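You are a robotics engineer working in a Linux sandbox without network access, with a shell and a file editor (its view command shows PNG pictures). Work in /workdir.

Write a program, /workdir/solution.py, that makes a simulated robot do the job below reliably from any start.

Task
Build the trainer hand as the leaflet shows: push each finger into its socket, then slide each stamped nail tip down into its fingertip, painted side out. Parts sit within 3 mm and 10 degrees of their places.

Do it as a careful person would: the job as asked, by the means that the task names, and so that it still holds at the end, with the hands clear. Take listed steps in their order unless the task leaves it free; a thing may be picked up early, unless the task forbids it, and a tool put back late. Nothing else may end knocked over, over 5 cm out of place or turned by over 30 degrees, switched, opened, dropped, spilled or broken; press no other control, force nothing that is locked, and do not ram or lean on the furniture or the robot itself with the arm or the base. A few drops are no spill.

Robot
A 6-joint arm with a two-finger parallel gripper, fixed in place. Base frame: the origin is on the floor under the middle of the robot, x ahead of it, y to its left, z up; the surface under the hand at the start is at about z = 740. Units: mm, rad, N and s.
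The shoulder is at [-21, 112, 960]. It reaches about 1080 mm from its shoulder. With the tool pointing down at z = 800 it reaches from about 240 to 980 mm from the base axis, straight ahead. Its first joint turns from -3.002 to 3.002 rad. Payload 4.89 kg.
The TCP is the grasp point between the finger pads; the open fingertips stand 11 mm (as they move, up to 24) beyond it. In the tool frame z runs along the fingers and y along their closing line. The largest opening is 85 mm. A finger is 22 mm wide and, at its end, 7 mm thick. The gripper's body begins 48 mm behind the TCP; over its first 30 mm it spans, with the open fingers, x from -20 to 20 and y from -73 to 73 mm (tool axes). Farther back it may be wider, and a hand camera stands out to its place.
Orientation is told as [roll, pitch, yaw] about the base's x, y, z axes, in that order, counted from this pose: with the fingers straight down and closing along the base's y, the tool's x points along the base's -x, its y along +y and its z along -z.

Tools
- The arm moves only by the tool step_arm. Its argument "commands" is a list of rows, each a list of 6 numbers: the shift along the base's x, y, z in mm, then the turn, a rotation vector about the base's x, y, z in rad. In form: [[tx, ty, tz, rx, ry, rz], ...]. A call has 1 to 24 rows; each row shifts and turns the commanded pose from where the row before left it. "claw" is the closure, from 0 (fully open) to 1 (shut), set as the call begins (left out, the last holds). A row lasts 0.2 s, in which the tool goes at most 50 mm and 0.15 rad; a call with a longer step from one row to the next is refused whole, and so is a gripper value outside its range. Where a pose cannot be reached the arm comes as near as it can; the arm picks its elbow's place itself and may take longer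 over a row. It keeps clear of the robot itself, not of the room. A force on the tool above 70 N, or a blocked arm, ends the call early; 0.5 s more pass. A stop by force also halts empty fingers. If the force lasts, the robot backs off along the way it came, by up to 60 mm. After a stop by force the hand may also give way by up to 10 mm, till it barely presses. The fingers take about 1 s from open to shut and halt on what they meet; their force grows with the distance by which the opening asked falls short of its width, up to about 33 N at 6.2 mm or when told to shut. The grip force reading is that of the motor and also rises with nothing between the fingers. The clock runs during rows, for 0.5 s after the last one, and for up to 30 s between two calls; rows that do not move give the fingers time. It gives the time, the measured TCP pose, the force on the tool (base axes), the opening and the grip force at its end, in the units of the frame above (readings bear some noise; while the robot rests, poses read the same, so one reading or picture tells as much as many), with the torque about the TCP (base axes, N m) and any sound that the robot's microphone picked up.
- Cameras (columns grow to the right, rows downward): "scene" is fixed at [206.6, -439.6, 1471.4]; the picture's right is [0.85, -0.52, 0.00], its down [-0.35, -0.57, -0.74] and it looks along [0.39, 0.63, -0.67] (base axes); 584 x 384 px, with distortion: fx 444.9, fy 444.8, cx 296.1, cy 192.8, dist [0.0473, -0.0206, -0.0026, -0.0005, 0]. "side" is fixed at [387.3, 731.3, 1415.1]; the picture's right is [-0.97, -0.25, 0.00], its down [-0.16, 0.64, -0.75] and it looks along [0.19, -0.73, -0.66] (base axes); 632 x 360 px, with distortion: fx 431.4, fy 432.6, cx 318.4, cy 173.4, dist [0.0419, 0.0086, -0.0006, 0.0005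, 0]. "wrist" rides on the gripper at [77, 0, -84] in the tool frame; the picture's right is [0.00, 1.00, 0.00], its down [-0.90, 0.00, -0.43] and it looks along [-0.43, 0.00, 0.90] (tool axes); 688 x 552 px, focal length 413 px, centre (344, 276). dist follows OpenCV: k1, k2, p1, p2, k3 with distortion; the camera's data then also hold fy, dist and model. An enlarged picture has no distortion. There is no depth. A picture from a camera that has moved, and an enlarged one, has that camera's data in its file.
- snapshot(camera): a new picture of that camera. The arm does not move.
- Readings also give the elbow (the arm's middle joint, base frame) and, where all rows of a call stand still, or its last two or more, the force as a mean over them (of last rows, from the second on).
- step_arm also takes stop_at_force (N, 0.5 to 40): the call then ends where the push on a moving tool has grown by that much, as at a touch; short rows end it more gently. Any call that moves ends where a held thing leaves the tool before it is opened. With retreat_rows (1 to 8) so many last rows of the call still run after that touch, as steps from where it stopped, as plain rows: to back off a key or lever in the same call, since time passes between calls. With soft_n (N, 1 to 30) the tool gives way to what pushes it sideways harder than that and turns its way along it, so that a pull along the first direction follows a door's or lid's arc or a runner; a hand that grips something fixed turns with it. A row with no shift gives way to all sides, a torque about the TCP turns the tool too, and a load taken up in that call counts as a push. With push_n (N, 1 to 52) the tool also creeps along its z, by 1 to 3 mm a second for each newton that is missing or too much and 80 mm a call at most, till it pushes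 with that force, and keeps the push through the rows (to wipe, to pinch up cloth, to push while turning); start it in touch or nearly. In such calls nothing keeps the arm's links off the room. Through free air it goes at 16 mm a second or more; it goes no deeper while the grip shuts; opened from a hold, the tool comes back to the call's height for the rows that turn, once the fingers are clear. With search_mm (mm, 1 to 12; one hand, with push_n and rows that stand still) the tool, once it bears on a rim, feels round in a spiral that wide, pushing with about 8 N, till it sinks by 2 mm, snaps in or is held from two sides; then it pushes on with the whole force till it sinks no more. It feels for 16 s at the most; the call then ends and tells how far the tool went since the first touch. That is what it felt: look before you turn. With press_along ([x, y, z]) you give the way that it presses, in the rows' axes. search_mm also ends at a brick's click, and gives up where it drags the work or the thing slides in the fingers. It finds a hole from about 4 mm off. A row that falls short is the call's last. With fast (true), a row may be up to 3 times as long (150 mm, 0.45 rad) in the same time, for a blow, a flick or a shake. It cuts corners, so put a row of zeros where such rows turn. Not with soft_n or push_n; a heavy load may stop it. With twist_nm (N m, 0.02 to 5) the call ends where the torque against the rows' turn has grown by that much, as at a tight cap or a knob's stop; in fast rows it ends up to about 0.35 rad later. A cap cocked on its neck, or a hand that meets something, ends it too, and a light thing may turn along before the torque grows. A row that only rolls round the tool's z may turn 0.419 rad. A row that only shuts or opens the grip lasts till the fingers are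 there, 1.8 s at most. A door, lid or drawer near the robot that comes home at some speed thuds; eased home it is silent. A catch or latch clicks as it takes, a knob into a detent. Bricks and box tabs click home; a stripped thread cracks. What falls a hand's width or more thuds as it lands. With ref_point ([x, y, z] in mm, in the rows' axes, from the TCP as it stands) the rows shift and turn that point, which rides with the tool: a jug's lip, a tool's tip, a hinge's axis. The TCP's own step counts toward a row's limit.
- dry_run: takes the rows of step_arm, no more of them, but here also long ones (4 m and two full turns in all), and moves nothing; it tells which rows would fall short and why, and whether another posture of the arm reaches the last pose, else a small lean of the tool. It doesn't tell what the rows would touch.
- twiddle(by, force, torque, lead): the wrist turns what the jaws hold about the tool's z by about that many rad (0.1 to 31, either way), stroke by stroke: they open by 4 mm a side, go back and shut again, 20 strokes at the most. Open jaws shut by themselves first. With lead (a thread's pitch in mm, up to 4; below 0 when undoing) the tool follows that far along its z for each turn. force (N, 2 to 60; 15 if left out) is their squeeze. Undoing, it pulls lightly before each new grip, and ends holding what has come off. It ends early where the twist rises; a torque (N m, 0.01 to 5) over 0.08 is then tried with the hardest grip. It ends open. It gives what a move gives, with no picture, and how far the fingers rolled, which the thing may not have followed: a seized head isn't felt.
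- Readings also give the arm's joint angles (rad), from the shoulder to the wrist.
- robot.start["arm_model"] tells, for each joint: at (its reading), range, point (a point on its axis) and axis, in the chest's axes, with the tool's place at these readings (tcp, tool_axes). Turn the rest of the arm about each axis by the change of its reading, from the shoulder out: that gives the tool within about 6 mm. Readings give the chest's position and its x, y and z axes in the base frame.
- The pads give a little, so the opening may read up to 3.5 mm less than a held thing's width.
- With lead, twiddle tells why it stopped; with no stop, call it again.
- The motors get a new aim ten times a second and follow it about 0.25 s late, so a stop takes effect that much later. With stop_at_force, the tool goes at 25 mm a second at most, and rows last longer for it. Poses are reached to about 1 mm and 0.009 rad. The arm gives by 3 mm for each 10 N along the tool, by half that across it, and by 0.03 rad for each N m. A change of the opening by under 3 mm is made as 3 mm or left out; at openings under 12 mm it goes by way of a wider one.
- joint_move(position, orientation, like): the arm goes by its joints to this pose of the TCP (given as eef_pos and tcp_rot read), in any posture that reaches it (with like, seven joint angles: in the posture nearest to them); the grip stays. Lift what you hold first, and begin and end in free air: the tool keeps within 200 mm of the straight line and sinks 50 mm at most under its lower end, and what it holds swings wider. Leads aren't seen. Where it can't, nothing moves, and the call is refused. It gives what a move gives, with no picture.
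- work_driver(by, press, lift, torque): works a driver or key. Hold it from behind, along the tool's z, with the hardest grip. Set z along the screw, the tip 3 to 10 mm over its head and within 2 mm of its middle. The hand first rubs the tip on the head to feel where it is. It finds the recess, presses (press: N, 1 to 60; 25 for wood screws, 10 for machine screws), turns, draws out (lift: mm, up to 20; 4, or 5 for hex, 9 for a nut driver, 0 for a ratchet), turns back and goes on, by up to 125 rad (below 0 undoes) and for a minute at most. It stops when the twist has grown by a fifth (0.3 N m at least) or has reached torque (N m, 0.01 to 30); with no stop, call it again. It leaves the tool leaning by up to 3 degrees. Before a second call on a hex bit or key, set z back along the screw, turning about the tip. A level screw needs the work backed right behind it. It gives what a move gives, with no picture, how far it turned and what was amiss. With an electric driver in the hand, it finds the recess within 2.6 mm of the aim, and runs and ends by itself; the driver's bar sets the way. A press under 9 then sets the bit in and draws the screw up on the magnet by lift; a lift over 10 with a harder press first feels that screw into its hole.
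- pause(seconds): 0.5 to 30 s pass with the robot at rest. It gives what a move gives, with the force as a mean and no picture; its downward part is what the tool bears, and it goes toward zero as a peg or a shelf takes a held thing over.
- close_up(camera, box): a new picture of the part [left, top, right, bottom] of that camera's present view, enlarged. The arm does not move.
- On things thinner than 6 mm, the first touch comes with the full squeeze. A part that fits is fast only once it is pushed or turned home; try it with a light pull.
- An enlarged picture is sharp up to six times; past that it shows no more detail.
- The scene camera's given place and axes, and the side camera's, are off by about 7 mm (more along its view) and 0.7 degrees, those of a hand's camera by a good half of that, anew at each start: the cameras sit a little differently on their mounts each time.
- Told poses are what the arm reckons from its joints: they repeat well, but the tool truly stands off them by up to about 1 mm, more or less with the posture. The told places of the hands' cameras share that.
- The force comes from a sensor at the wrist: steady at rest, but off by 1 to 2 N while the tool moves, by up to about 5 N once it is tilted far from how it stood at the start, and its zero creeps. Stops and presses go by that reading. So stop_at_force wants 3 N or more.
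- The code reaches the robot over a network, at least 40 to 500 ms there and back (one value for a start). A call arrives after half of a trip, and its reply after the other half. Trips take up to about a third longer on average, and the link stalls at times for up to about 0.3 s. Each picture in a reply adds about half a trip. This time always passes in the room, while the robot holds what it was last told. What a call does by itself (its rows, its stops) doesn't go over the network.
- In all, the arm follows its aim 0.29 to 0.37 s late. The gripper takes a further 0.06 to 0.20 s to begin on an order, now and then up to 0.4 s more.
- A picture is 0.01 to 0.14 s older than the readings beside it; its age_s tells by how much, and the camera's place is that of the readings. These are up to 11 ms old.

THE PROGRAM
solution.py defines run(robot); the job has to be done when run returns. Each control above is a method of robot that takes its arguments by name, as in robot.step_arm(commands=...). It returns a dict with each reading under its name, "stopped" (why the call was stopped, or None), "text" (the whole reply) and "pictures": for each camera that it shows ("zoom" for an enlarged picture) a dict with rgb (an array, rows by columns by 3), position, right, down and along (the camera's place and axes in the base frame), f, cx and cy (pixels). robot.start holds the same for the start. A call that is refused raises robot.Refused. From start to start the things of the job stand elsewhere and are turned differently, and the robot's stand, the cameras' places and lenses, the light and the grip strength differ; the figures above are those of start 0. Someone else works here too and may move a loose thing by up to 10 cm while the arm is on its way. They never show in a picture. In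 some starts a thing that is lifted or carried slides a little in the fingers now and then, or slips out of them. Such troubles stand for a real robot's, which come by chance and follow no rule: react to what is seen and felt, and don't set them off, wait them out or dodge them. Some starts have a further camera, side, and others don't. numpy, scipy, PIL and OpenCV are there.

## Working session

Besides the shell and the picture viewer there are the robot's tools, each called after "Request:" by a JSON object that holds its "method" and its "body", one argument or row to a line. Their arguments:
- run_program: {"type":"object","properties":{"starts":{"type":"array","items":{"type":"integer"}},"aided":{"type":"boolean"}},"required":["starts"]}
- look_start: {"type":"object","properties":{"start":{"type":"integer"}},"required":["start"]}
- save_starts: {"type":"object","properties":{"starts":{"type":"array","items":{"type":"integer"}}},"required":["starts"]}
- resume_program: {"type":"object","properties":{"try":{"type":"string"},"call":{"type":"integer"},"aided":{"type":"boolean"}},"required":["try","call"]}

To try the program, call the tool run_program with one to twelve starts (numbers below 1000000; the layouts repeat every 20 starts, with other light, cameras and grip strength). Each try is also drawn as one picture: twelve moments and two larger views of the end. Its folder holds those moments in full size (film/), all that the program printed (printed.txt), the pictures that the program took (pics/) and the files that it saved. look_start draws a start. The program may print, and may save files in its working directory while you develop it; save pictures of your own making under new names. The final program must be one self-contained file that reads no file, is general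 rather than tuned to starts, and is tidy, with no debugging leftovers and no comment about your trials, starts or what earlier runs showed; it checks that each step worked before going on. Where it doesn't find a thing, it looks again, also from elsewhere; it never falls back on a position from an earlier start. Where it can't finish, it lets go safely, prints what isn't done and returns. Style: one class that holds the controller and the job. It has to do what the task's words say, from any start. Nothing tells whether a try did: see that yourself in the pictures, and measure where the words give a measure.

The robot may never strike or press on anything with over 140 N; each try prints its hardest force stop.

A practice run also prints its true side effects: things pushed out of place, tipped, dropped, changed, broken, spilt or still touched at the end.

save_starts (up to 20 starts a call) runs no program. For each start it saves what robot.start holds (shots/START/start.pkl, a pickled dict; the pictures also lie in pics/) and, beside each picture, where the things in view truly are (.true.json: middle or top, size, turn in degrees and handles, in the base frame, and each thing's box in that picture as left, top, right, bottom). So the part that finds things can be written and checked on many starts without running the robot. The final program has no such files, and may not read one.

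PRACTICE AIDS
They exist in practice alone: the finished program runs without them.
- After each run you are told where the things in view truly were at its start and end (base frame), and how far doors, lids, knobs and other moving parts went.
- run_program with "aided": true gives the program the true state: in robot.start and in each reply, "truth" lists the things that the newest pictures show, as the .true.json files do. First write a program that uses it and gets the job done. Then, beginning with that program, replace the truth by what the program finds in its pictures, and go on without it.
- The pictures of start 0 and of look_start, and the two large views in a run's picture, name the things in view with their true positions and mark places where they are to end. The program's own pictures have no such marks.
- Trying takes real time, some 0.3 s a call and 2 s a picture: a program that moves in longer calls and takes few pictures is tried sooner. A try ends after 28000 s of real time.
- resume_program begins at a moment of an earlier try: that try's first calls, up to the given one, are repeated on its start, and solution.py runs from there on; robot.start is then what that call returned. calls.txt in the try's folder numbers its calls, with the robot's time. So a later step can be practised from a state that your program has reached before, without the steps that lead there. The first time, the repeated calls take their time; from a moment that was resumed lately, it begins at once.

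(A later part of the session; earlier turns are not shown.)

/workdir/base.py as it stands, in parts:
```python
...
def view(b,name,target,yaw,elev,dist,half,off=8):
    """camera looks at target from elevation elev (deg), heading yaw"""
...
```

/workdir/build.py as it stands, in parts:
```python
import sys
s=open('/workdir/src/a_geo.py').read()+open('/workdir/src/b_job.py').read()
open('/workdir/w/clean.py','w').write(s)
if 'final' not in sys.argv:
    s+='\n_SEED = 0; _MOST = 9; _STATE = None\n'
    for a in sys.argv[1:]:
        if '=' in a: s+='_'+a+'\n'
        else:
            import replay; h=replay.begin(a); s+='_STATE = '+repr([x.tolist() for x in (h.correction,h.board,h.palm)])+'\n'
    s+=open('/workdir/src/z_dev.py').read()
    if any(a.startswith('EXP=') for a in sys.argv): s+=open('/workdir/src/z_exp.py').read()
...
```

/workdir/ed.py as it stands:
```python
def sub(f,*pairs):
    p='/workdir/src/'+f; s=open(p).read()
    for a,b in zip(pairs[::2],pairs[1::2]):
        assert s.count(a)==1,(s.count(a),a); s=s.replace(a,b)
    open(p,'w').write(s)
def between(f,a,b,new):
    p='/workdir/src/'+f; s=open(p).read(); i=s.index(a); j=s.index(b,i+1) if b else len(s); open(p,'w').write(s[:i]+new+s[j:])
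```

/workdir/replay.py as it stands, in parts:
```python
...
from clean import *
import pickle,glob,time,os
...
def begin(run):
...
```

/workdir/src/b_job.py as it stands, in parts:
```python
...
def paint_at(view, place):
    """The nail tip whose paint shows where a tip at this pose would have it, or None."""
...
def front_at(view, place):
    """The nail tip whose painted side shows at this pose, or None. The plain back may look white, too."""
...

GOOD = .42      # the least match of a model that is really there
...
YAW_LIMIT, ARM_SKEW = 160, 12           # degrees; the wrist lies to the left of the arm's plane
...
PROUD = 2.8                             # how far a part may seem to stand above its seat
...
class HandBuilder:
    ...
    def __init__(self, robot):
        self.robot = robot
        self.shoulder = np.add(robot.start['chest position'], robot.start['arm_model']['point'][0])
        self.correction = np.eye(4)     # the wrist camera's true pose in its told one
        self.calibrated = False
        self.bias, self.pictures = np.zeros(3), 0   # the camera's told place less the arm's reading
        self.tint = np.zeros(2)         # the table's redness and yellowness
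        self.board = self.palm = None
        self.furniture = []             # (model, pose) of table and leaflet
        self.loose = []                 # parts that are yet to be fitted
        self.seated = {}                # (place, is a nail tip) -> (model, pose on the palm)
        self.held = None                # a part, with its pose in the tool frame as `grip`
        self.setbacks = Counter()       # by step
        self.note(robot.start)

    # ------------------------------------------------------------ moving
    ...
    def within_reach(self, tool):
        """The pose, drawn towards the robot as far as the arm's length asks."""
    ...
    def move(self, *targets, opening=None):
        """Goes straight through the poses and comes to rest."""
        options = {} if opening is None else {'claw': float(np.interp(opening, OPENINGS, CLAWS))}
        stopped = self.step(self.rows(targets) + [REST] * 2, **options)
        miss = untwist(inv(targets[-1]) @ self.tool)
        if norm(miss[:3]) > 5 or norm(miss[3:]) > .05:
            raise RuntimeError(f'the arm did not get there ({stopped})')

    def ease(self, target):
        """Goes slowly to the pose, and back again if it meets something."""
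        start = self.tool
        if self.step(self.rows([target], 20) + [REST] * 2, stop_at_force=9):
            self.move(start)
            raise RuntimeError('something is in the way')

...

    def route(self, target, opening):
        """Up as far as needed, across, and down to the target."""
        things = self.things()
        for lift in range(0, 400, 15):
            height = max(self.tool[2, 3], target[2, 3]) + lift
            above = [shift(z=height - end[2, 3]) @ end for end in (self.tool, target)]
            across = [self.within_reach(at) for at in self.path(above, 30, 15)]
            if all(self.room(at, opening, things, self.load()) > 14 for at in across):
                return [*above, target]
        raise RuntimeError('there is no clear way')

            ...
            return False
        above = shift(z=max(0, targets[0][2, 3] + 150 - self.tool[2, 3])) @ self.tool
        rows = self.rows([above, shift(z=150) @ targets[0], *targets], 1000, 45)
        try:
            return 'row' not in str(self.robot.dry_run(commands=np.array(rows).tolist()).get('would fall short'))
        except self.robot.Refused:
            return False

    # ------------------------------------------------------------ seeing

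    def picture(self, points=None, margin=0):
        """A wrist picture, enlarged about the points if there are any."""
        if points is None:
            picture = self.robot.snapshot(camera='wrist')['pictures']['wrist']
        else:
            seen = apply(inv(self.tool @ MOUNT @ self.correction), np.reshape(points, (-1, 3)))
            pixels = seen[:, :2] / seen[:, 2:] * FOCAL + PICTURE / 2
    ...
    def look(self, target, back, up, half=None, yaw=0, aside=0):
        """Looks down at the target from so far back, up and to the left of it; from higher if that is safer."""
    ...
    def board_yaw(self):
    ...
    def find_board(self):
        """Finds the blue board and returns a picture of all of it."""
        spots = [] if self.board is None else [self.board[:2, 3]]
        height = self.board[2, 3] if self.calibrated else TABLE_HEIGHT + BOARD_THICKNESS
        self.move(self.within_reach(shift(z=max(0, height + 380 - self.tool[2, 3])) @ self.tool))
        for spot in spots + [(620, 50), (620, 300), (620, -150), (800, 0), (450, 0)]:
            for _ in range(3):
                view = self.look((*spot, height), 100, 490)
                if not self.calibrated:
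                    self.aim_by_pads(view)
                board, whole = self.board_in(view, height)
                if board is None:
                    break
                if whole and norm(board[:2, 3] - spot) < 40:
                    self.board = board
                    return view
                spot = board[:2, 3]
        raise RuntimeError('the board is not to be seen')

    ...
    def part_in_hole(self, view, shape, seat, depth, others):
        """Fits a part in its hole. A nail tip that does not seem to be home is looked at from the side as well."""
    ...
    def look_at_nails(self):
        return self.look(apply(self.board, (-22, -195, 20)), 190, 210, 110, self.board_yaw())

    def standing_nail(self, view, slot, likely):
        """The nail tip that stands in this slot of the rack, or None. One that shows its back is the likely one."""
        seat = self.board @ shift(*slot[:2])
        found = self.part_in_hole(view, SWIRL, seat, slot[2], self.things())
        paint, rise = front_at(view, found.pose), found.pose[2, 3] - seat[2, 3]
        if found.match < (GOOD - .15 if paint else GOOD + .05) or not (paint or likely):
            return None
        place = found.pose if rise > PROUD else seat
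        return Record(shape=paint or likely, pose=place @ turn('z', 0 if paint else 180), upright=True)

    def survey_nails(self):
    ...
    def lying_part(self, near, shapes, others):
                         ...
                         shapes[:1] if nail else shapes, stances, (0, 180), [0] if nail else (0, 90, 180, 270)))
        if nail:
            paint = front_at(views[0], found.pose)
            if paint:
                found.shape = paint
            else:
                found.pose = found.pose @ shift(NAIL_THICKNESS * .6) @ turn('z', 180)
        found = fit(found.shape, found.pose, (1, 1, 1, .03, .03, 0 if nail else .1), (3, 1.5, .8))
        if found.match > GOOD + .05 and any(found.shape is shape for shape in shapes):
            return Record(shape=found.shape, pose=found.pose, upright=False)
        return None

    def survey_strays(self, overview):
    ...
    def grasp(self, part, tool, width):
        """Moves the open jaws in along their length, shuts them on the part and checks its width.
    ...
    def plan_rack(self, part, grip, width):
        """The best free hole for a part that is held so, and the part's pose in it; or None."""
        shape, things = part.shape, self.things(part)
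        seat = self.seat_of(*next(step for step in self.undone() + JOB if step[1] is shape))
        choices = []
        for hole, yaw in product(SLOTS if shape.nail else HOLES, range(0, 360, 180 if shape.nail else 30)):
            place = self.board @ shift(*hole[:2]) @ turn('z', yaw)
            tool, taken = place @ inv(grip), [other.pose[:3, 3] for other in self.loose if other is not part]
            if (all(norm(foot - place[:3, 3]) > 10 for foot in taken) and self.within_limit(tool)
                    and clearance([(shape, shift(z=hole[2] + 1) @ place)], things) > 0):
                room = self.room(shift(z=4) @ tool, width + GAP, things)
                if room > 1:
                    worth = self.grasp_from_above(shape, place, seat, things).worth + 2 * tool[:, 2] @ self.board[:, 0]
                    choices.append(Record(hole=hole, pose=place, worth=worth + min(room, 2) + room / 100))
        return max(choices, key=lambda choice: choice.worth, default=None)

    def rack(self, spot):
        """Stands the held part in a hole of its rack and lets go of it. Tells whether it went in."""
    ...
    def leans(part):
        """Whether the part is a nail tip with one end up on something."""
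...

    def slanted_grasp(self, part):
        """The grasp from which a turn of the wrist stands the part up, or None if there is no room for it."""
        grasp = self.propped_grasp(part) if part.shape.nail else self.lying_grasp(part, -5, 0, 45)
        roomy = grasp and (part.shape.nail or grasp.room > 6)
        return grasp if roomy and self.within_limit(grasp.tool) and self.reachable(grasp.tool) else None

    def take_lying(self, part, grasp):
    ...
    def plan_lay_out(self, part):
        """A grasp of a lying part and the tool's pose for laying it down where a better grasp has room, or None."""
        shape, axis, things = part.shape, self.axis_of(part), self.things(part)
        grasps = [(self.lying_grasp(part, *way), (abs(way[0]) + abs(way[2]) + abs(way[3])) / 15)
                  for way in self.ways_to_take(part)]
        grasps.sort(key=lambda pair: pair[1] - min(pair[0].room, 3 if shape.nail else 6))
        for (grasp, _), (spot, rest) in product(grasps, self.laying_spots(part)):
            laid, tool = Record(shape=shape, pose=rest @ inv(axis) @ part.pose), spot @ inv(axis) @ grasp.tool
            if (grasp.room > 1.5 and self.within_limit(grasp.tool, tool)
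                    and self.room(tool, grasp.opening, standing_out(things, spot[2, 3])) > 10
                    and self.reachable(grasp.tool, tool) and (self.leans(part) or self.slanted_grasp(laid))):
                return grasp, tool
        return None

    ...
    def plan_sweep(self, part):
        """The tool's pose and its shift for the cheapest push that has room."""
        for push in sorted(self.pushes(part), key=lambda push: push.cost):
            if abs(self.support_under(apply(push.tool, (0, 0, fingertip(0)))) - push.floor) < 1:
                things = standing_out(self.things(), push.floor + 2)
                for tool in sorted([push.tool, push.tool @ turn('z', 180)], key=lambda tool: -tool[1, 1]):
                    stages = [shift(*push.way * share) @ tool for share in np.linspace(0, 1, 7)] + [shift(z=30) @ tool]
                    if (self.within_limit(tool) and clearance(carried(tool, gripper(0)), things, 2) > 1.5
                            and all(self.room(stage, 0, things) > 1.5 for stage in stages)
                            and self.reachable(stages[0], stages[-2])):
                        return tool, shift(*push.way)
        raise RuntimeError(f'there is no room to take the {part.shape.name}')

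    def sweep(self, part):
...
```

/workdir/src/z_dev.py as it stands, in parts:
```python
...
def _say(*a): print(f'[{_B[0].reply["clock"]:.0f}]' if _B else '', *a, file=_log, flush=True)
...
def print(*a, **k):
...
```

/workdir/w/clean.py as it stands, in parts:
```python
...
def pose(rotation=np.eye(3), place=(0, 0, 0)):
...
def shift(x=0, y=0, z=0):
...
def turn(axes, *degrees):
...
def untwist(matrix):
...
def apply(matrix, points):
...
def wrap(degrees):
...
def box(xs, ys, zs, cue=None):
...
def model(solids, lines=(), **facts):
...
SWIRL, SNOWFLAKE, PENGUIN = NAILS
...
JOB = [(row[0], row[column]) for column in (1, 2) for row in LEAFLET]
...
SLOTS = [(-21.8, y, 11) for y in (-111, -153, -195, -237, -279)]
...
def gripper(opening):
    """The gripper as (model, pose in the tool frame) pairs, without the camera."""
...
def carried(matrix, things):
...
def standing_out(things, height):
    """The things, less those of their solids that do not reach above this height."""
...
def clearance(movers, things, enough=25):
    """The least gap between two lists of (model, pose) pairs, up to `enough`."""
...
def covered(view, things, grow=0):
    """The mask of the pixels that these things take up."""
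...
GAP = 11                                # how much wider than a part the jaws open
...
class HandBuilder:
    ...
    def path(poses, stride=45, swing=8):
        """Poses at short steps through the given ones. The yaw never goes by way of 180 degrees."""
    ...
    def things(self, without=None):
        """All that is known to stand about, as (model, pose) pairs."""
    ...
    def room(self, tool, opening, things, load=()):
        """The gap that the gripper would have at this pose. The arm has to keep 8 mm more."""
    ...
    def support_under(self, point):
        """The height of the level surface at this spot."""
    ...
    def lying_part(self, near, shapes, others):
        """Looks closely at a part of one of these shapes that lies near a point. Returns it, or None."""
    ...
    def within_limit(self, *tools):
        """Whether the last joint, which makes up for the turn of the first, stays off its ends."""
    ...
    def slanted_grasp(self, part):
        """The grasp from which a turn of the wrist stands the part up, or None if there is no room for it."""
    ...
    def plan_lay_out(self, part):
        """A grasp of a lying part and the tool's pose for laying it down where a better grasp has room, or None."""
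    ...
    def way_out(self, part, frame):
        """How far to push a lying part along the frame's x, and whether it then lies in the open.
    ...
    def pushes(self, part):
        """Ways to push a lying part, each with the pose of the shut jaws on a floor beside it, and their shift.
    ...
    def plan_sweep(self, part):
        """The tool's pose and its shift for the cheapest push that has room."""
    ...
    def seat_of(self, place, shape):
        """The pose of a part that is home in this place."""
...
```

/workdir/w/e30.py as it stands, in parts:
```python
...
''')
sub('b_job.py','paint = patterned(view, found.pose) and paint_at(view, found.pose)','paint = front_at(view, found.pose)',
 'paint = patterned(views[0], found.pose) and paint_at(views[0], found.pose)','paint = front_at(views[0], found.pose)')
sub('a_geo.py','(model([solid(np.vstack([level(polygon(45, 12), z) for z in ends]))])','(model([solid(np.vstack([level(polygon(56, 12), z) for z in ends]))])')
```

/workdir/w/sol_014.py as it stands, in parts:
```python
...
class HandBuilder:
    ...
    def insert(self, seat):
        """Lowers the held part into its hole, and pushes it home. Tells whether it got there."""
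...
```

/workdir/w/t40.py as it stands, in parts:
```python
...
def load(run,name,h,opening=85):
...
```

```bash
cd /workdir; cat > w/t41.py <<'E'
import sys; sys.path.insert(0,'/workdir/w')
from t40 import *
h=begin('043_start730019'); run='040_start730019'
for place, shape in JOB[:6]: h.seated[place, shape.nail] = shape, inv(h.palm) @ h.seat_of(place, shape)
h.reachable=lambda *a: True
def state(names, near):
    h.loose=[Record(shape=s,pose=h.board@shift(*SLOTS[k][:2]),upright=True) for k,s in ((1,SNOWFLAKE),(2,SWIRL),(4,SWIRL))]
    it=iter(names); h.look=lambda *a,**k: load(run,next(it),h)
    p=h.lying_part(apply(h.board,near),[PENGUIN],h.things()); h.loose.append(p)
    print(names, apply(inv(h.board)@p.pose,(0,0,17)), (inv(h.board)@p.pose)[:3,2], p.pose[2,0]); return p
if __name__=='__main__':
  for names in (['260_zoom','262_zoom'],['271_zoom','274_zoom']):
    p=state(names,(-62,-237,0)); print(h.slanted_grasp(p), h.plan_lay_out(p))
    h.loose.pop()
    ps=list(h.pushes(p)); print(len(ps))
    dots = apply(p.pose, np.vstack([body.dots for body in p.shape.solids])); g=h.support_under(dots[dots[:, 2].argmin()]); print('ground',g)
    print([ (b,h.way_out(p,shift(*dots.mean(0)[:2],g)@turn('z',b))) for b in range(0,360,15)])
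    try: t,w=h.plan_sweep(p); print(apply(inv(h.board),t[:3,3]),t[:3,2],w[:3,3])
    except RuntimeError as e: print(e)
  for names in (['316_zoom','318_zoom'],['328_zoom','330_zoom']):
    p=state(names,(-87,-215,0)); g=h.slanted_grasp(p); print(g is not None)
    grip=inv(g.tool)@p.pose; things=h.things(p)
    for hole,yaw in product([SLOTS[0],SLOTS[3]],(0,180)):
        place=h.board@shift(*hole[:2])@turn('z',yaw); tool=place@inv(grip)
        print(hole,yaw,h.within_limit(tool),tool[:3,2].round(2),h.room(shift(z=4)@tool,g.width+GAP,things), clearance([(p.shape, shift(z=hole[2] + 1) @ place)], things))
E
python w/t41.py
```

```text
['260_zoom', '262_zoom'] [ -62.32 -234.54   -0.24] [-0.99  0.15  0.  ] 0.9999967176981086
None None
0
ground 748.1975242273785
[(0, (5, False)), (15, (5, False)), (30, (5, False)), (45, (5, False)), (60, (10, False)), (75, (25, False)), (90, (25, False)), (105, (25, False)), (120, (110, True)), (135, (75, True)), (150, (55, True)), (165, (45, True)), (180, (35, True)), (195, (45, True)), (210, (55, True)), (225, (75, True)), (240, (90, True)), (255, (90, True)), (270, (95, True)), (285, (25, False)), (300, (10, False)), (315, (5, False)), (330, (5, False)), (345, (5, False))]
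there is no room to take the teal penguin nail tip
['271_zoom', '274_zoom'] [ -62.63 -234.79    0.48] [-0.99  0.15  0.01] 0.9999851849295135
None None
2520
ground 748.1975242273785
[(0, (5, False)), (15, (5, False)), (30, (5, False)), (45, (10, False)), (60, (10, False)), (75, (25, False)), (90, (25, False)), (105, (25, False)), (120, (110, True)), (135, (75, True)), (150, (55, True)), (165, (45, True)), (180, (35, True)), (195, (45, True)), (210, (55, True)), (225, (75, True)), (240, (90, True)), (255, (90, True)), (270, (95, True)), (285, (25, False)), (300, (10, False)), (315, (10, False)), (330, (5, False)), (345, (5, False))]
[ -58.47 -218.01   23.14] [ 0.  0. -1.] [-26.07 -97.29   0.  ]
['316_zoom', '318_zoom'] [ -86.54 -213.1    -3.97] [0.92 0.02 0.39] 0.9203337750968664
FalseTraceback (most recent call last):
  File "/workdir/w/t41.py", line 22, in <module>
    grip=inv(g.tool)@p.pose; things=h.things(p)
             ^^^^^^
AttributeError: 'NoneType' object has no attribute 'tool'
```

```bash
cd /workdir; cp src/b_job.py w/b_job_040.py; cat > w/e2.py <<'E'
import sys; sys.path.insert(0,'/workdir')
from ed import *
sub('b_job.py',
'''        if found.match > GOOD + .05 and any(found.shape is shape for shape in shapes):
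            return Record(shape=found.shape, pose=found.pose, upright=False)
''', '''        if found.match > GOOD + .05 and any(found.shape is shape for shape in shapes):
            hover = np.clip(clearance([(found.shape, found.pose)], others), -4, 4)
            return Record(shape=found.shape, pose=shift(z=-hover) @ found.pose, upright=False)
''',
'''        return self.look(apply(self.board, (-22, -195, 20)), 190, 210, 110, self.board_yaw())''',
'''        return self.look(apply(self.board, (-22, -195, 20)), 215, 245, 110, self.board_yaw())''',
'''        paint, rise = front_at(view, found.pose), found.pose[2, 3] - seat[2, 3]
        if found.match < (GOOD - .15 if paint else GOOD + .05) or not (paint or likely):
            return None
        place = found.pose if rise > PROUD else seat
        return Record(shape=paint or likely, pose=place @ turn('z', 0 if paint else 180), upright=True)
''', '''        paint = front_at(view, found.pose)
        if likely and not paint:
            seat = seat @ turn('z', 180)
            found = self.part_in_hole(view, likely, seat, slot[2], self.things())
        if found.match < (GOOD - .15 if paint else GOOD - .05) or not (paint or likely):
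            return None
        proud = found.pose[2, 3] > seat[2, 3] + PROUD
        return Record(shape=paint or likely, pose=found.pose if proud else seat, upright=True)
''')
E
python w/e2.py; python build.py; python w/t41.py
```

```text
['260_zoom', '262_zoom'] [ -62.32 -234.54    1.58] [-0.99  0.15  0.  ] 0.9999967176981086
None None
3060
ground 748.1975242273785
[(0, (5, False)), (15, (5, False)), (30, (5, False)), (45, (5, False)), (60, (10, False)), (75, (25, False)), (90, (25, False)), (105, (25, False)), (120, (110, True)), (135, (75, True)), (150, (55, True)), (165, (45, True)), (180, (35, True)), (195, (45, True)), (210, (55, True)), (225, (75, True)), (240, (90, True)), (255, (90, True)), (270, (95, True)), (285, (25, False)), (300, (10, False)), (315, (5, False)), (330, (5, False)), (345, (5, False))]
[ -58.16 -217.76   23.14] [ 0.  0. -1.] [-26.07 -97.3    0.  ]
['271_zoom', '274_zoom'] [ -62.63 -234.79    1.62] [-0.99  0.15  0.01] 0.9999851849295135
None None
3060
ground 748.1975242273785
[(0, (5, False)), (15, (5, False)), (30, (5, False)), (45, (10, False)), (60, (10, False)), (75, (25, False)), (90, (25, False)), (105, (25, False)), (120, (110, True)), (135, (75, True)), (150, (55, True)), (165, (45, True)), (180, (35, True)), (195, (45, True)), (210, (55, True)), (225, (75, True)), (240, (90, True)), (255, (90, True)), (270, (95, True)), (285, (25, False)), (300, (10, False)), (315, (10, False)), (330, (5, False)), (345, (5, False))]
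[ -58.47 -218.01   23.14] [ 0.  0. -1.] [-26.07 -97.29   0.  ]
['316_zoom', '318_zoom'] [ -86.54 -213.1    -0.92] [0.92 0.02 0.39] 0.9203337750968664
True
(-21.8, -111, 11) 0 False [-0.47 -0.   -0.88] 0.1604239704685142 1.0
(-21.8, -111, 11) 180 True [ 0.47  0.   -0.88] 3.0234800838278524 1.0
(-21.8, -237, 11) 0 False [-0.47 -0.   -0.88] 2.0170368080329197 1.0
(-21.8, -237, 11) 180 True [ 0.47  0.   -0.88] 3.0234800838278524 1.0
['328_zoom', '330_zoom'] [ -86.66 -213.29   -1.07] [0.92 0.02 0.38] 0.9241306506997706
True
(-21.8, -111, 11) 0 False [-0.47 -0.   -0.88] 0.08151713647612979 1.0
(-21.8, -111, 11) 180 True [ 0.47  0.   -0.88] 3.0044551535756874 1.0
(-21.8, -237, 11) 0 False [-0.47 -0.   -0.88] 2.0170368080331453 1.0
(-21.8, -237, 11) 180 True [ 0.47  0.   -0.88] 3.0044551535756874 1.0
```

```bash
cd /workdir; cat > w/e3.py <<'E'
import sys; sys.path.insert(0,'/workdir')
from ed import *
between('b_job.py', '    def route(self, target, opening):', '    # ------------------------------------------------------------ seeing', '''    def shaft(self, tool, opening):
        """The nearest pose back along the tool's axis from which a straight rise is clear, or None."""
        if tool[2, 2] < -.99:
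            return tool
        things = self.things()
        for back in range(0, 130, 15):
            foot = tool @ shift(z=-back)
            if back and self.room(foot, opening, things) < 1.5:
                break
            if all(self.room(self.within_reach(shift(z=rise) @ foot), opening, things) > 4
                   for rise in range(15, 200, 12)):
                return foot
        return None

    def back_out(self):
        """Draws a slanted tool out from under whatever overhangs it."""
        foot = self.shaft(self.tool, self.opening)
        if foot is not None and not np.allclose(foot, self.tool):
            self.move(foot)

    def route(self, target, opening):
        """The poses above the tool and above the target between which the way is clear."""
        things = self.things()
        for lift in range(0, 400, 15):
            height = max(self.tool[2, 3], target[2, 3]) + lift
            above = [shift(z=height - end[2, 3]) @ end for end in (self.tool, target)]
            across = [self.within_reach(at) for at in self.path(above, 30, 15)]
            if all(self.room(at, opening, things, self.load()) > 14 for at in across):
                return above
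        raise RuntimeError('there is no clear way')

    def travel(self, target, opening=None, gently=True):
        """Goes up, across and down to the target, clear of everything. The jaws take the new opening on the way."""
        foot = self.shaft(target, self.opening if opening is None else opening)
        if foot is None:
            raise RuntimeError('there is no clear way down')
        self.back_out()
        up, above = self.route(foot, max(self.opening, opening or 0))
        if opening is not None and opening > self.opening + 3 and self.room(self.tool, opening, self.things()) < 10:
            self.move(self.within_reach(up))
        if gently and above[2, 3] > foot[2, 3] + 5:
            self.move(up, self.within_reach(above), opening=opening)
            self.ease(foot)
        else:
            self.move(up, above, foot, opening=opening)
        if not np.allclose(foot, target):
            self.ease(target)

    def reachable(self, *targets):
        """Whether the arm can take these poses, and was not held up near one like them before."""
        misses = [untwist(inv(barred) @ target) for barred, target in product(self.barred, targets)]
        if (any(norm(miss[:3]) < 150 and norm(miss[3:]) < .2 for miss in misses)
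                or not all(np.allclose(self.within_reach(target), target) for target in targets)):
            return False
        above = shift(z=max(0, targets[0][2, 3] + 150 - self.tool[2, 3])) @ self.tool
        rows = self.rows([above, shift(z=150) @ targets[0], *targets], 1000, 45)
        try:
            return 'row' not in str(self.robot.dry_run(commands=np.array(rows).tolist()).get('would fall short'))
        except self.robot.Refused:
            return False

''')
sub('b_job.py',
'''            self.move(start)
            raise RuntimeError('something is in the way')''', '''            self.barred.append(target)
            self.move(start)
            raise RuntimeError('something is in the way')''',
'''        self.setbacks = Counter()       # by step
''', '''        self.setbacks = Counter()       # by step
        self.barred = []                # poses that the tool did not get to
''',
'''        if norm(miss[:3]) > 5 or norm(miss[3:]) > .05:
''', '''        if norm(miss[:3]) > 5 or norm(miss[3:]) > .05:
            self.barred.append(targets[-1])
''',
'''        self.move(self.within_reach(shift(z=max(0, height + 380 - self.tool[2, 3])) @ self.tool))
''', '''        self.back_out()
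        self.move(self.within_reach(shift(z=max(0, height + 380 - self.tool[2, 3])) @ self.tool))
''',
'''                    stages = [shift(*push.way * share) @ tool for share in np.linspace(0, 1, 7)] + [shift(z=30) @ tool]
                    if (self.within_limit(tool) and clearance(carried(tool, gripper(0)), things, 2) > 1.5
                            and all(self.room(stage, 0, things) > 1.5 for stage in stages)
                            and self.reachable(stages[0], stages[-2])):
''', '''                    stages = [shift(*push.way * share) @ tool for share in np.linspace(0, 1, 7)]
                    aloft = [shift(z=30) @ stages[0], shift(z=30) @ stages[-1]]
                    if (self.within_limit(tool) and clearance(carried(tool, gripper(0)), things, 2) > 1.5
                            and all(self.room(stage, 0, things) > 1.5 for stage in stages + aloft)
                            and all(self.shaft(stage, 0) is not None for stage in aloft)
                            and self.reachable(stages[0], stages[-1])):
''')
E
python w/e3.py; python build.py; cat w/plan4.py; cat w/plan3.py
```

```text
import sys; sys.argv=['',0,0]
exec(open('/workdir/w/plan3.py').read())
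for n,done,x,y,yaw in [(17,9,-17,-62,176),(17,7,-17,-62,176),(17,5,-17,-62,176),(17,9,-30,-30,20),(17,9,-30,-10,90),(17,9,30,-30,90),(17,9,32,10,30),(17,6,-32,50,60),(17,6,-35,20,0),(17,8,10,-55,100),(17,8,0,-50,10)]:
    h,shape=setup(n,done); c=apply(h.board,(x,y,0)); fl=h.support_under(c)
    P=shift(c[0],c[1],fl+shape.half[0]+.1)@turn('ZYZ',yaw,90,0)@shift(z=-shape.top/2)
    part=Record(shape=shape,pose=P,upright=False); h.loose.append(part); t=time.time()
    out='direct' if h.slanted_grasp(part) else 'lay' if h.plan_lay_out(part) else None
    if not out:
        h.loose.pop()
        try:
            tool,way=h.plan_sweep(part); out=f'sweep {way[:2,3]} tool z {tool[:3,2]}'
        except RuntimeError: out='NONE'
    print(done,x,y,yaw,round(clearance([(shape,shift(z=.6)@P)],h.hand()),1),out,round(time.time()-t,1),flush=True)
from plan import *
import time,sys
rng=np.random.default_rng(int(sys.argv[1]))
def setup(n,done):
    h,_=make(n,0); h.loose=[]; h.seated={}; h.reachable=lambda *t:all(np.allclose(h.within_reach(x),x) for x in t)
    for place,shape in JOB[:done]: h.seated[place,shape.nail]=shape,inv(h.palm)@h.seat_of(place,shape)
    rest=JOB[done+1:]
    for hole,(p,s) in zip([HOLES[i] for i in rng.permutation(5)],[r for r in rest if not r[1].nail]): h.loose.append(Record(shape=s,pose=h.board@shift(*hole[:2]),upright=True))
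    for hole,(p,s) in zip([SLOTS[i] for i in rng.permutation(5)],[r for r in rest if r[1].nail]): h.loose.append(Record(shape=s,pose=h.board@shift(*hole[:2]),upright=True))
    return h,JOB[done][1]
for k in range(int(sys.argv[2])):
    n=int(rng.integers(20)); done=int(rng.integers(10)); h,shape=setup(n,done)
    while True:
        lean=shape.nail and rng.random()<.3
        if lean:
            side=rng.choice([-1,1]); yaw=rng.uniform(-35,35)+(180 if side<0 else 0); slope=rng.uniform(21,35); x=-20+13*side; y=rng.uniform(-290,-100)
            F=h.board@shift(x,y,11)@turn('z',yaw)@turn('y',slope)@shift(11/np.sin(np.radians(slope))-17+2.5,0,1.9)
            P=F@turn('ZYZ',rng.choice([0,180]),90,rng.choice([0,180]))@shift(z=-17)
        else:
            x,y=rng.uniform(-70,70),(rng.uniform(-310,110) if shape.nail else rng.uniform(-100,300))
            c=apply(h.board,(x,y,0)); fl=h.support_under(c)
            if len(h.floors_about(c,shape.top/2*.5))>1: continue
            P=shift(c[0],c[1],fl+shape.half[0]+.1)@turn('ZYZ',rng.uniform(0,360),90,rng.choice([0,180]))@shift(z=-shape.top/2)
        if clearance([(shape,shift(z=.6)@P)],h.things())>0: break
    part=Record(shape=shape,pose=P,upright=False); h.loose.append(part); t=time.time()
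    out='direct' if h.slanted_grasp(part) else 'lay' if h.plan_lay_out(part) else None
    if not out:
        h.loose.pop()
        try:
            tool,way=h.plan_sweep(part); out=f'sweep {way[:2,3]} tool z {tool[:3,2]}'
        except RuntimeError: out='NONE'
    print(n,done,shape.name[:6],'lean' if lean else 'flat',apply(inv(h.board)@P,(0,0,shape.top/2)).round(),round(heading(P[:,2])),round(np.degrees(np.arcsin(P[2,2]))),out,round(time.time()-t,1),flush=True)
```

```bash
cd /workdir; cat > w/e4.py <<'E'
import sys; sys.path.insert(0,'/workdir')
from ed import *
between('b_job.py', '    def shaft(self, tool, opening):', '    def route(self, target, opening):', '''    def shafts(self, tool, opening):
        """The poses back along a slanted tool's axis from which it can rise clear of all that overhangs it."""
        things, load = self.things(), self.load()
        for back in range(0, 130, 15):
            foot = tool @ shift(z=-back)
            if back and self.room(foot, opening, things, load) < 1.5:
                return
            if tool[2, 2] < -.99 or all(self.room(self.within_reach(shift(z=rise) @ foot), opening, things, load) > 4
                                        for rise in range(15, 200, 12)):
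                yield foot

    def open_above(self, tool, opening):
        return next(self.shafts(tool, opening), None) is not None

    def back_out(self):
        foot = next(self.shafts(self.tool, self.opening), self.tool)
        if not np.allclose(foot, self.tool):
            self.move(foot)

''')
sub('b_job.py',
'''        foot = self.shaft(target, self.opening if opening is None else opening)
        if foot is None:
            raise RuntimeError('there is no clear way down')
        self.back_out()
''', '''        self.back_out()
        foot = next(self.shafts(target, self.opening if opening is None else opening), target)
''',
'''all(self.shaft(stage, 0) is not None for stage in aloft)''', '''all(self.open_above(stage, 0) for stage in aloft)''',
'''                    choices.append(Record(hole=hole, pose=place, worth=worth + min(room, 2) + room / 100))
        return max(choices, key=lambda choice: choice.worth, default=None)
''', '''                    choices.append(Record(hole=hole, pose=place, worth=worth + min(room, 2) + room / 100))
        return next((spot for spot in sorted(choices, key=lambda spot: -spot.worth)
                     if self.open_above(shift(z=spot.hole[2] + 30) @ spot.pose @ inv(grip), width)), None)
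''',
'''        return grasp if roomy and self.within_limit(grasp.tool) and self.reachable(grasp.tool) else None
''', '''        return grasp if roomy and self.feasible(grasp) else None
''',
'''    def slanted_grasp(self, part):''', '''    def feasible(self, grasp, *onward):
        """Whether the arm can get to this grasp, and from there to further poses."""
        return (self.within_limit(grasp.tool, *onward) and self.open_above(grasp.tool @ shift(z=-40), grasp.opening)
                and self.reachable(grasp.tool, *onward))

    def slanted_grasp(self, part):''',
'''            if (grasp.room > 1.5 and self.within_limit(grasp.tool, tool)
                    and self.room(tool, grasp.opening, standing_out(things, spot[2, 3])) > 10
                    and self.reachable(grasp.tool, tool) and (self.leans(part) or self.slanted_grasp(laid))):
''', '''            if (grasp.room > 1.5 and self.room(tool, grasp.opening, standing_out(things, spot[2, 3])) > 10
                    and self.feasible(grasp, tool) and (self.leans(part) or self.slanted_grasp(laid))):
''')
E
cd w; python plan3.py 5 40 > p5_old.txt & cd /workdir; sleep 3; python w/e4.py; python build.py; cd w; python plan4.py; wait; cat p5_old.txt | awk '{print $NF}' | sort -n | tail -3; grep -c NONE p5_old.txt
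```

```text
9 -17 -62 176 0.7 sweep [ 87.  -50.2] tool z [-0.5  0.3 -0.8] 23.9
7 -17 -62 176 0.7 sweep [ 87.  -50.2] tool z [-0.5  0.3 -0.8] 21.1
5 -17 -62 176 0.7 sweep [ 87.  -50.2] tool z [-0.5  0.3 -0.8] 21.4
9 -30 -30 20 -0.6 sweep [-49.1 -85.1] tool z [ 0.3  0.5 -0.8] 23.7
9 -30 -10 90 0.7 sweep [ 0.  45.3] tool z [ 0.3 -0.  -0.9] 38.9
9 30 -30 90 0.7 sweep [ 24.8 -92.6] tool z [-0.1  0.6 -0.8] 19.4
9 32 10 30 -0.6 sweep [  32.9 -122.6] tool z [-0.4  0.2 -0.9] 19.9
6 -32 50 60 0.7 sweep [-87.1  50.3] tool z [ 0.5 -0.3 -0.8] 8.2
6 -35 20 0 0.7 sweep [-91.5 -91.5] tool z [ 0.4  0.4 -0.8] 7.4
8 10 -55 100 0.7 sweep [-86.8 -23.3] tool z [-0.2  0.6 -0.8] 8.9
8 0 -50 10 0.7 sweep [-86.9 -23.3] tool z [-0.2  0.6 -0.8] 18.5
6.0
8.3
51.6
0
```

```bash
cd /workdir/w; python plan3.py 5 40 > p5_new.txt & python plan3.py 6 45 > p6_new.txt; wait; diff <(awk '{$NF=""; print}' p5_old.txt) <(awk '{$NF=""; print}' p5_new.txt); grep -c NONE p5_new.txt p6_new.txt; grep NONE p6_new.txt; cat p5_new.txt p6_new.txt | awk '{print $NF}' | sort -n | tail -5; cd ..; python build.py 043_start52010 SEED=8
```

```text
p5_new.txt:0
p6_new.txt:0
7.0
8.8
56.4
59.3
62.5
```

Request:
{"method": "resume_program", "body": {
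  "try": "040_start52010",
  "call": 231
}}

```text
start 52010: the program ran to its end; ended at 893 s after 219 calls; force stops 0; side effects: none; picture: runs/046_start52010/film.png
truly, at the start (base frame, mm): trainer long finger middle [575.0, 364.0, 798.0], turned -76.0 degrees; trainer thumb middle [655.0, 324.0, 758.0], turned 160.0 degrees; trainer medium finger middle [575.0, 280.0, 791.0], turned -112.0 degrees; trainer little finger middle [575.0, 238.0, 784.0], turned -82.0 degrees; trainer medium finger middle [575.0, 196.0, 791.0], turned -65.0 degrees; blue swirl nail tip middle [573.0, -31.0, 765.0], turned -90.0 degrees; white snowflake nail tip middle [573.0, -73.0, 765.0], turned -90.0 degrees; blue swirl nail tip middle [573.0, -115.0, 765.0], turned -90.0 degrees; teal penguin nail tip middle [573.0, -157.0, 765.0], turned -90.0 degrees; blue swirl nail tip middle [573.0, -199.0, 765.0], turned -90.0 degrees; trainer palm middle [595.0, 81.0, 798.0], turned -90.0 degrees; blue parts board middle [595.0, 80.0, 752.0], turned -90.0 degrees
truly, at the end (base frame, mm): trainer long finger middle [596.0, 87.0, 882.0], turned -90.0 degrees; trainer thumb middle [596.0, 144.0, 829.0], turned -90.0 degrees; trainer medium finger middle [595.0, 63.0, 875.0], turned -91.0 degrees; trainer little finger middle [596.0, 37.0, 868.0], turned -90.0 degrees; trainer medium finger middle [596.0, 113.0, 875.0], turned -90.0 degrees; blue swirl nail tip middle [590.0, 113.0, 920.0], turned -90.0 degrees; white snowflake nail tip middle [590.0, 62.0, 920.0], turned -90.0 degrees; blue swirl nail tip middle [590.0, 87.0, 934.0], turned -90.0 degrees; teal penguin nail tip middle [590.0, 144.0, 862.0], turned -90.0 degrees; blue swirl nail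 tip middle [591.0, 36.0, 906.0], turned -90.0 degrees; trainer palm middle [595.0, 81.0, 798.0], turned -90.0 degrees; blue parts board middle [595.0, 80.0, 752.0], turned -90.0 degrees
Setback: the blue swirl nail tip slipped out of the jaws
Setback: the jaws missed the blue swirl nail tip
clock 892.6 real 707 cpu 44 pictures 41
```

```bash
cd /workdir; grep -E "survey |sweep|!!|DONE|EASE|grasped|insert" runs/046_start52010/log.txt | grep -v text | cut -c1-200 | head -30; python build.py 043_start730019 SEED=6
```

```text
[471] survey [596.88  79.27 748.33] -0.0 [597.16  74.8  748.2 ] 0.1 [('white ', [4.0, -62.0, 13.0], 91, 0, -1.0)] missing []
[471] sweep [616.57   9.32 783.71] [ 0.    0.64 -0.77] [-1.  0.  0.] [-84.77   0.     0.  ]
[526] grasped white snowflake nail tip 33.9 34 [ 0.24 -0.22 -2.61]
[569] grasped white snowflake nail tip 12.9 13.0 [ 0.47 -0.07  0.5 ]
[583] insert True [575.36 -73.16 748.63] [ 0.16 -0.19  6.99]
[605] grasped white snowflake nail tip 3.1 3.1 [ 0.27 -0.6  -1.04]
[624] insert True [592.06  62.18 903.17] [ 0.38 -0.94  7.11]
[633] == DONE ring white snowflake nail tip
[649] grasped blue swirl nail tip 3.1 3.1 [-0.04  0.   -0.11]
[651] !! Setback: the blue swirl nail tip slipped out of the jaws
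[674] survey [596.73  79.2  748.33] -0.0 [597.31  74.92 748.01] -0.0 [('blue s', [-34.0, -279.0, 10.0], -164, -33, 0.8)] missing []
[696] !! Setback: the jaws missed the blue swirl nail tip
[722] survey [596.86  79.54 748.33] -0.0 [597.08  74.88 748.16] 0.0 [('blue s', [-36.0, -281.0, 10.0], -159, -33, 0.8)] missing []
[741] grasped blue swirl nail tip 11.3 13.0 [-0.42  0.11 -2.5 ]
[782] grasped blue swirl nail tip 33.9 34 [ 0.09 -0.16 -2.32]
[824] grasped blue swirl nail tip 13.3 13.0 [-0.5   0.23 -1.61]
[838] insert True [ 575.05 -115.05  748.29] [0.46 0.12 0.4 ]
[860] grasped blue swirl nail tip 3.1 3.1 [-0.31  0.8   0.2 ]
[880] insert True [591.89  36.73 889.16] [ 0.07 -0.23 -0.01]
[886] == DONE little blue swirl nail tip
```

Request:
{"method": "resume_program", "body": {
  "try": "040_start730019",
  "call": 211
}}

```text
start 730019: the program ran to its end; ended at 733 s after 154 calls; force stops 0; side effects: none; picture: runs/047_start730019/film.png
truly, at the start (base frame, mm): trainer long finger middle [575.0, 264.0, 798.0], turned -76.0 degrees; trainer thumb middle [516.0, 96.0, 758.0], turned 160.0 degrees; trainer medium finger middle [575.0, 180.0, 791.0], turned -112.0 degrees; trainer little finger middle [575.0, 138.0, 784.0], turned -82.0 degrees; trainer medium finger middle [575.0, 96.0, 791.0], turned -65.0 degrees; blue swirl nail tip middle [573.0, -131.0, 765.0], turned -90.0 degrees; white snowflake nail tip middle [573.0, -173.0, 765.0], turned -90.0 degrees; blue swirl nail tip middle [573.0, -215.0, 765.0], turned -90.0 degrees; teal penguin nail tip middle [573.0, -257.0, 765.0], turned -90.0 degrees; blue swirl nail tip middle [573.0, -299.0, 765.0], turned -90.0 degrees
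truly, at the end (base frame, mm): trainer long finger middle [595.0, -12.0, 882.0], turned -90.0 degrees; trainer thumb middle [595.0, 45.0, 829.0], turned -90.0 degrees; trainer medium finger middle [596.0, -38.0, 875.0], turned -90.0 degrees; trainer little finger middle [596.0, -63.0, 868.0], turned -90.0 degrees; trainer medium finger middle [596.0, 14.0, 875.0], turned -90.0 degrees; blue swirl nail tip middle [590.0, 13.0, 920.0], turned -90.0 degrees; white snowflake nail tip middle [590.0, -38.0, 920.0], turned -90.0 degrees; blue swirl nail tip middle [590.0, -12.0, 934.0], turned -90.0 degrees; teal penguin nail tip middle [590.0, 45.0, 862.0], turned -90.0 degrees; blue swirl nail tip middle [590.0, -63.0, 906.0], turned -90.0 degrees; trainer palm middle [595.0, -19.0, 798.0], turned -90.0 degrees; blue parts board middle [595.0, -20.0, 752.0], turned -90.0 degrees
clock 733.2 real 802 cpu 17 pictures 26
```

```bash
cd /workdir; cat > w/e5.py <<'E'
import sys; sys.path.insert(0,'/workdir')
from ed import *
sub('b_job.py', '''        things = self.things()
        for rise in range(0, 400, 25):
''', '''        things, yaw = self.things(), np.clip(wrap(yaw), -YAW_LIMIT, YAW_LIMIT)
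        for rise in range(0, 400, 25):
''')
E
python w/e5.py; cat >> src/z_dev.py <<'E'
_fa = front_at
def front_at(view, place):
    r = _fa(view, place)
    if _sys._getframe(1).f_code.co_name in ('standing_nail', 'lying_part') and paint_at(view, place) is SNOWFLAKE:
        face = covered(view, [(model([box((-.1, .1), (-4, 4), (13, 30))]), place)])
        _say('   white', _sys._getframe(1).f_code.co_name[:5], view.id, round(float(np.ptp(np.percentile(view.yellow[face], (3, 97)))), 2), place[:3, 3])
    return r
E
python build.py PN=.6 PF=.25 MOST=3
```

```text
(no output)
```

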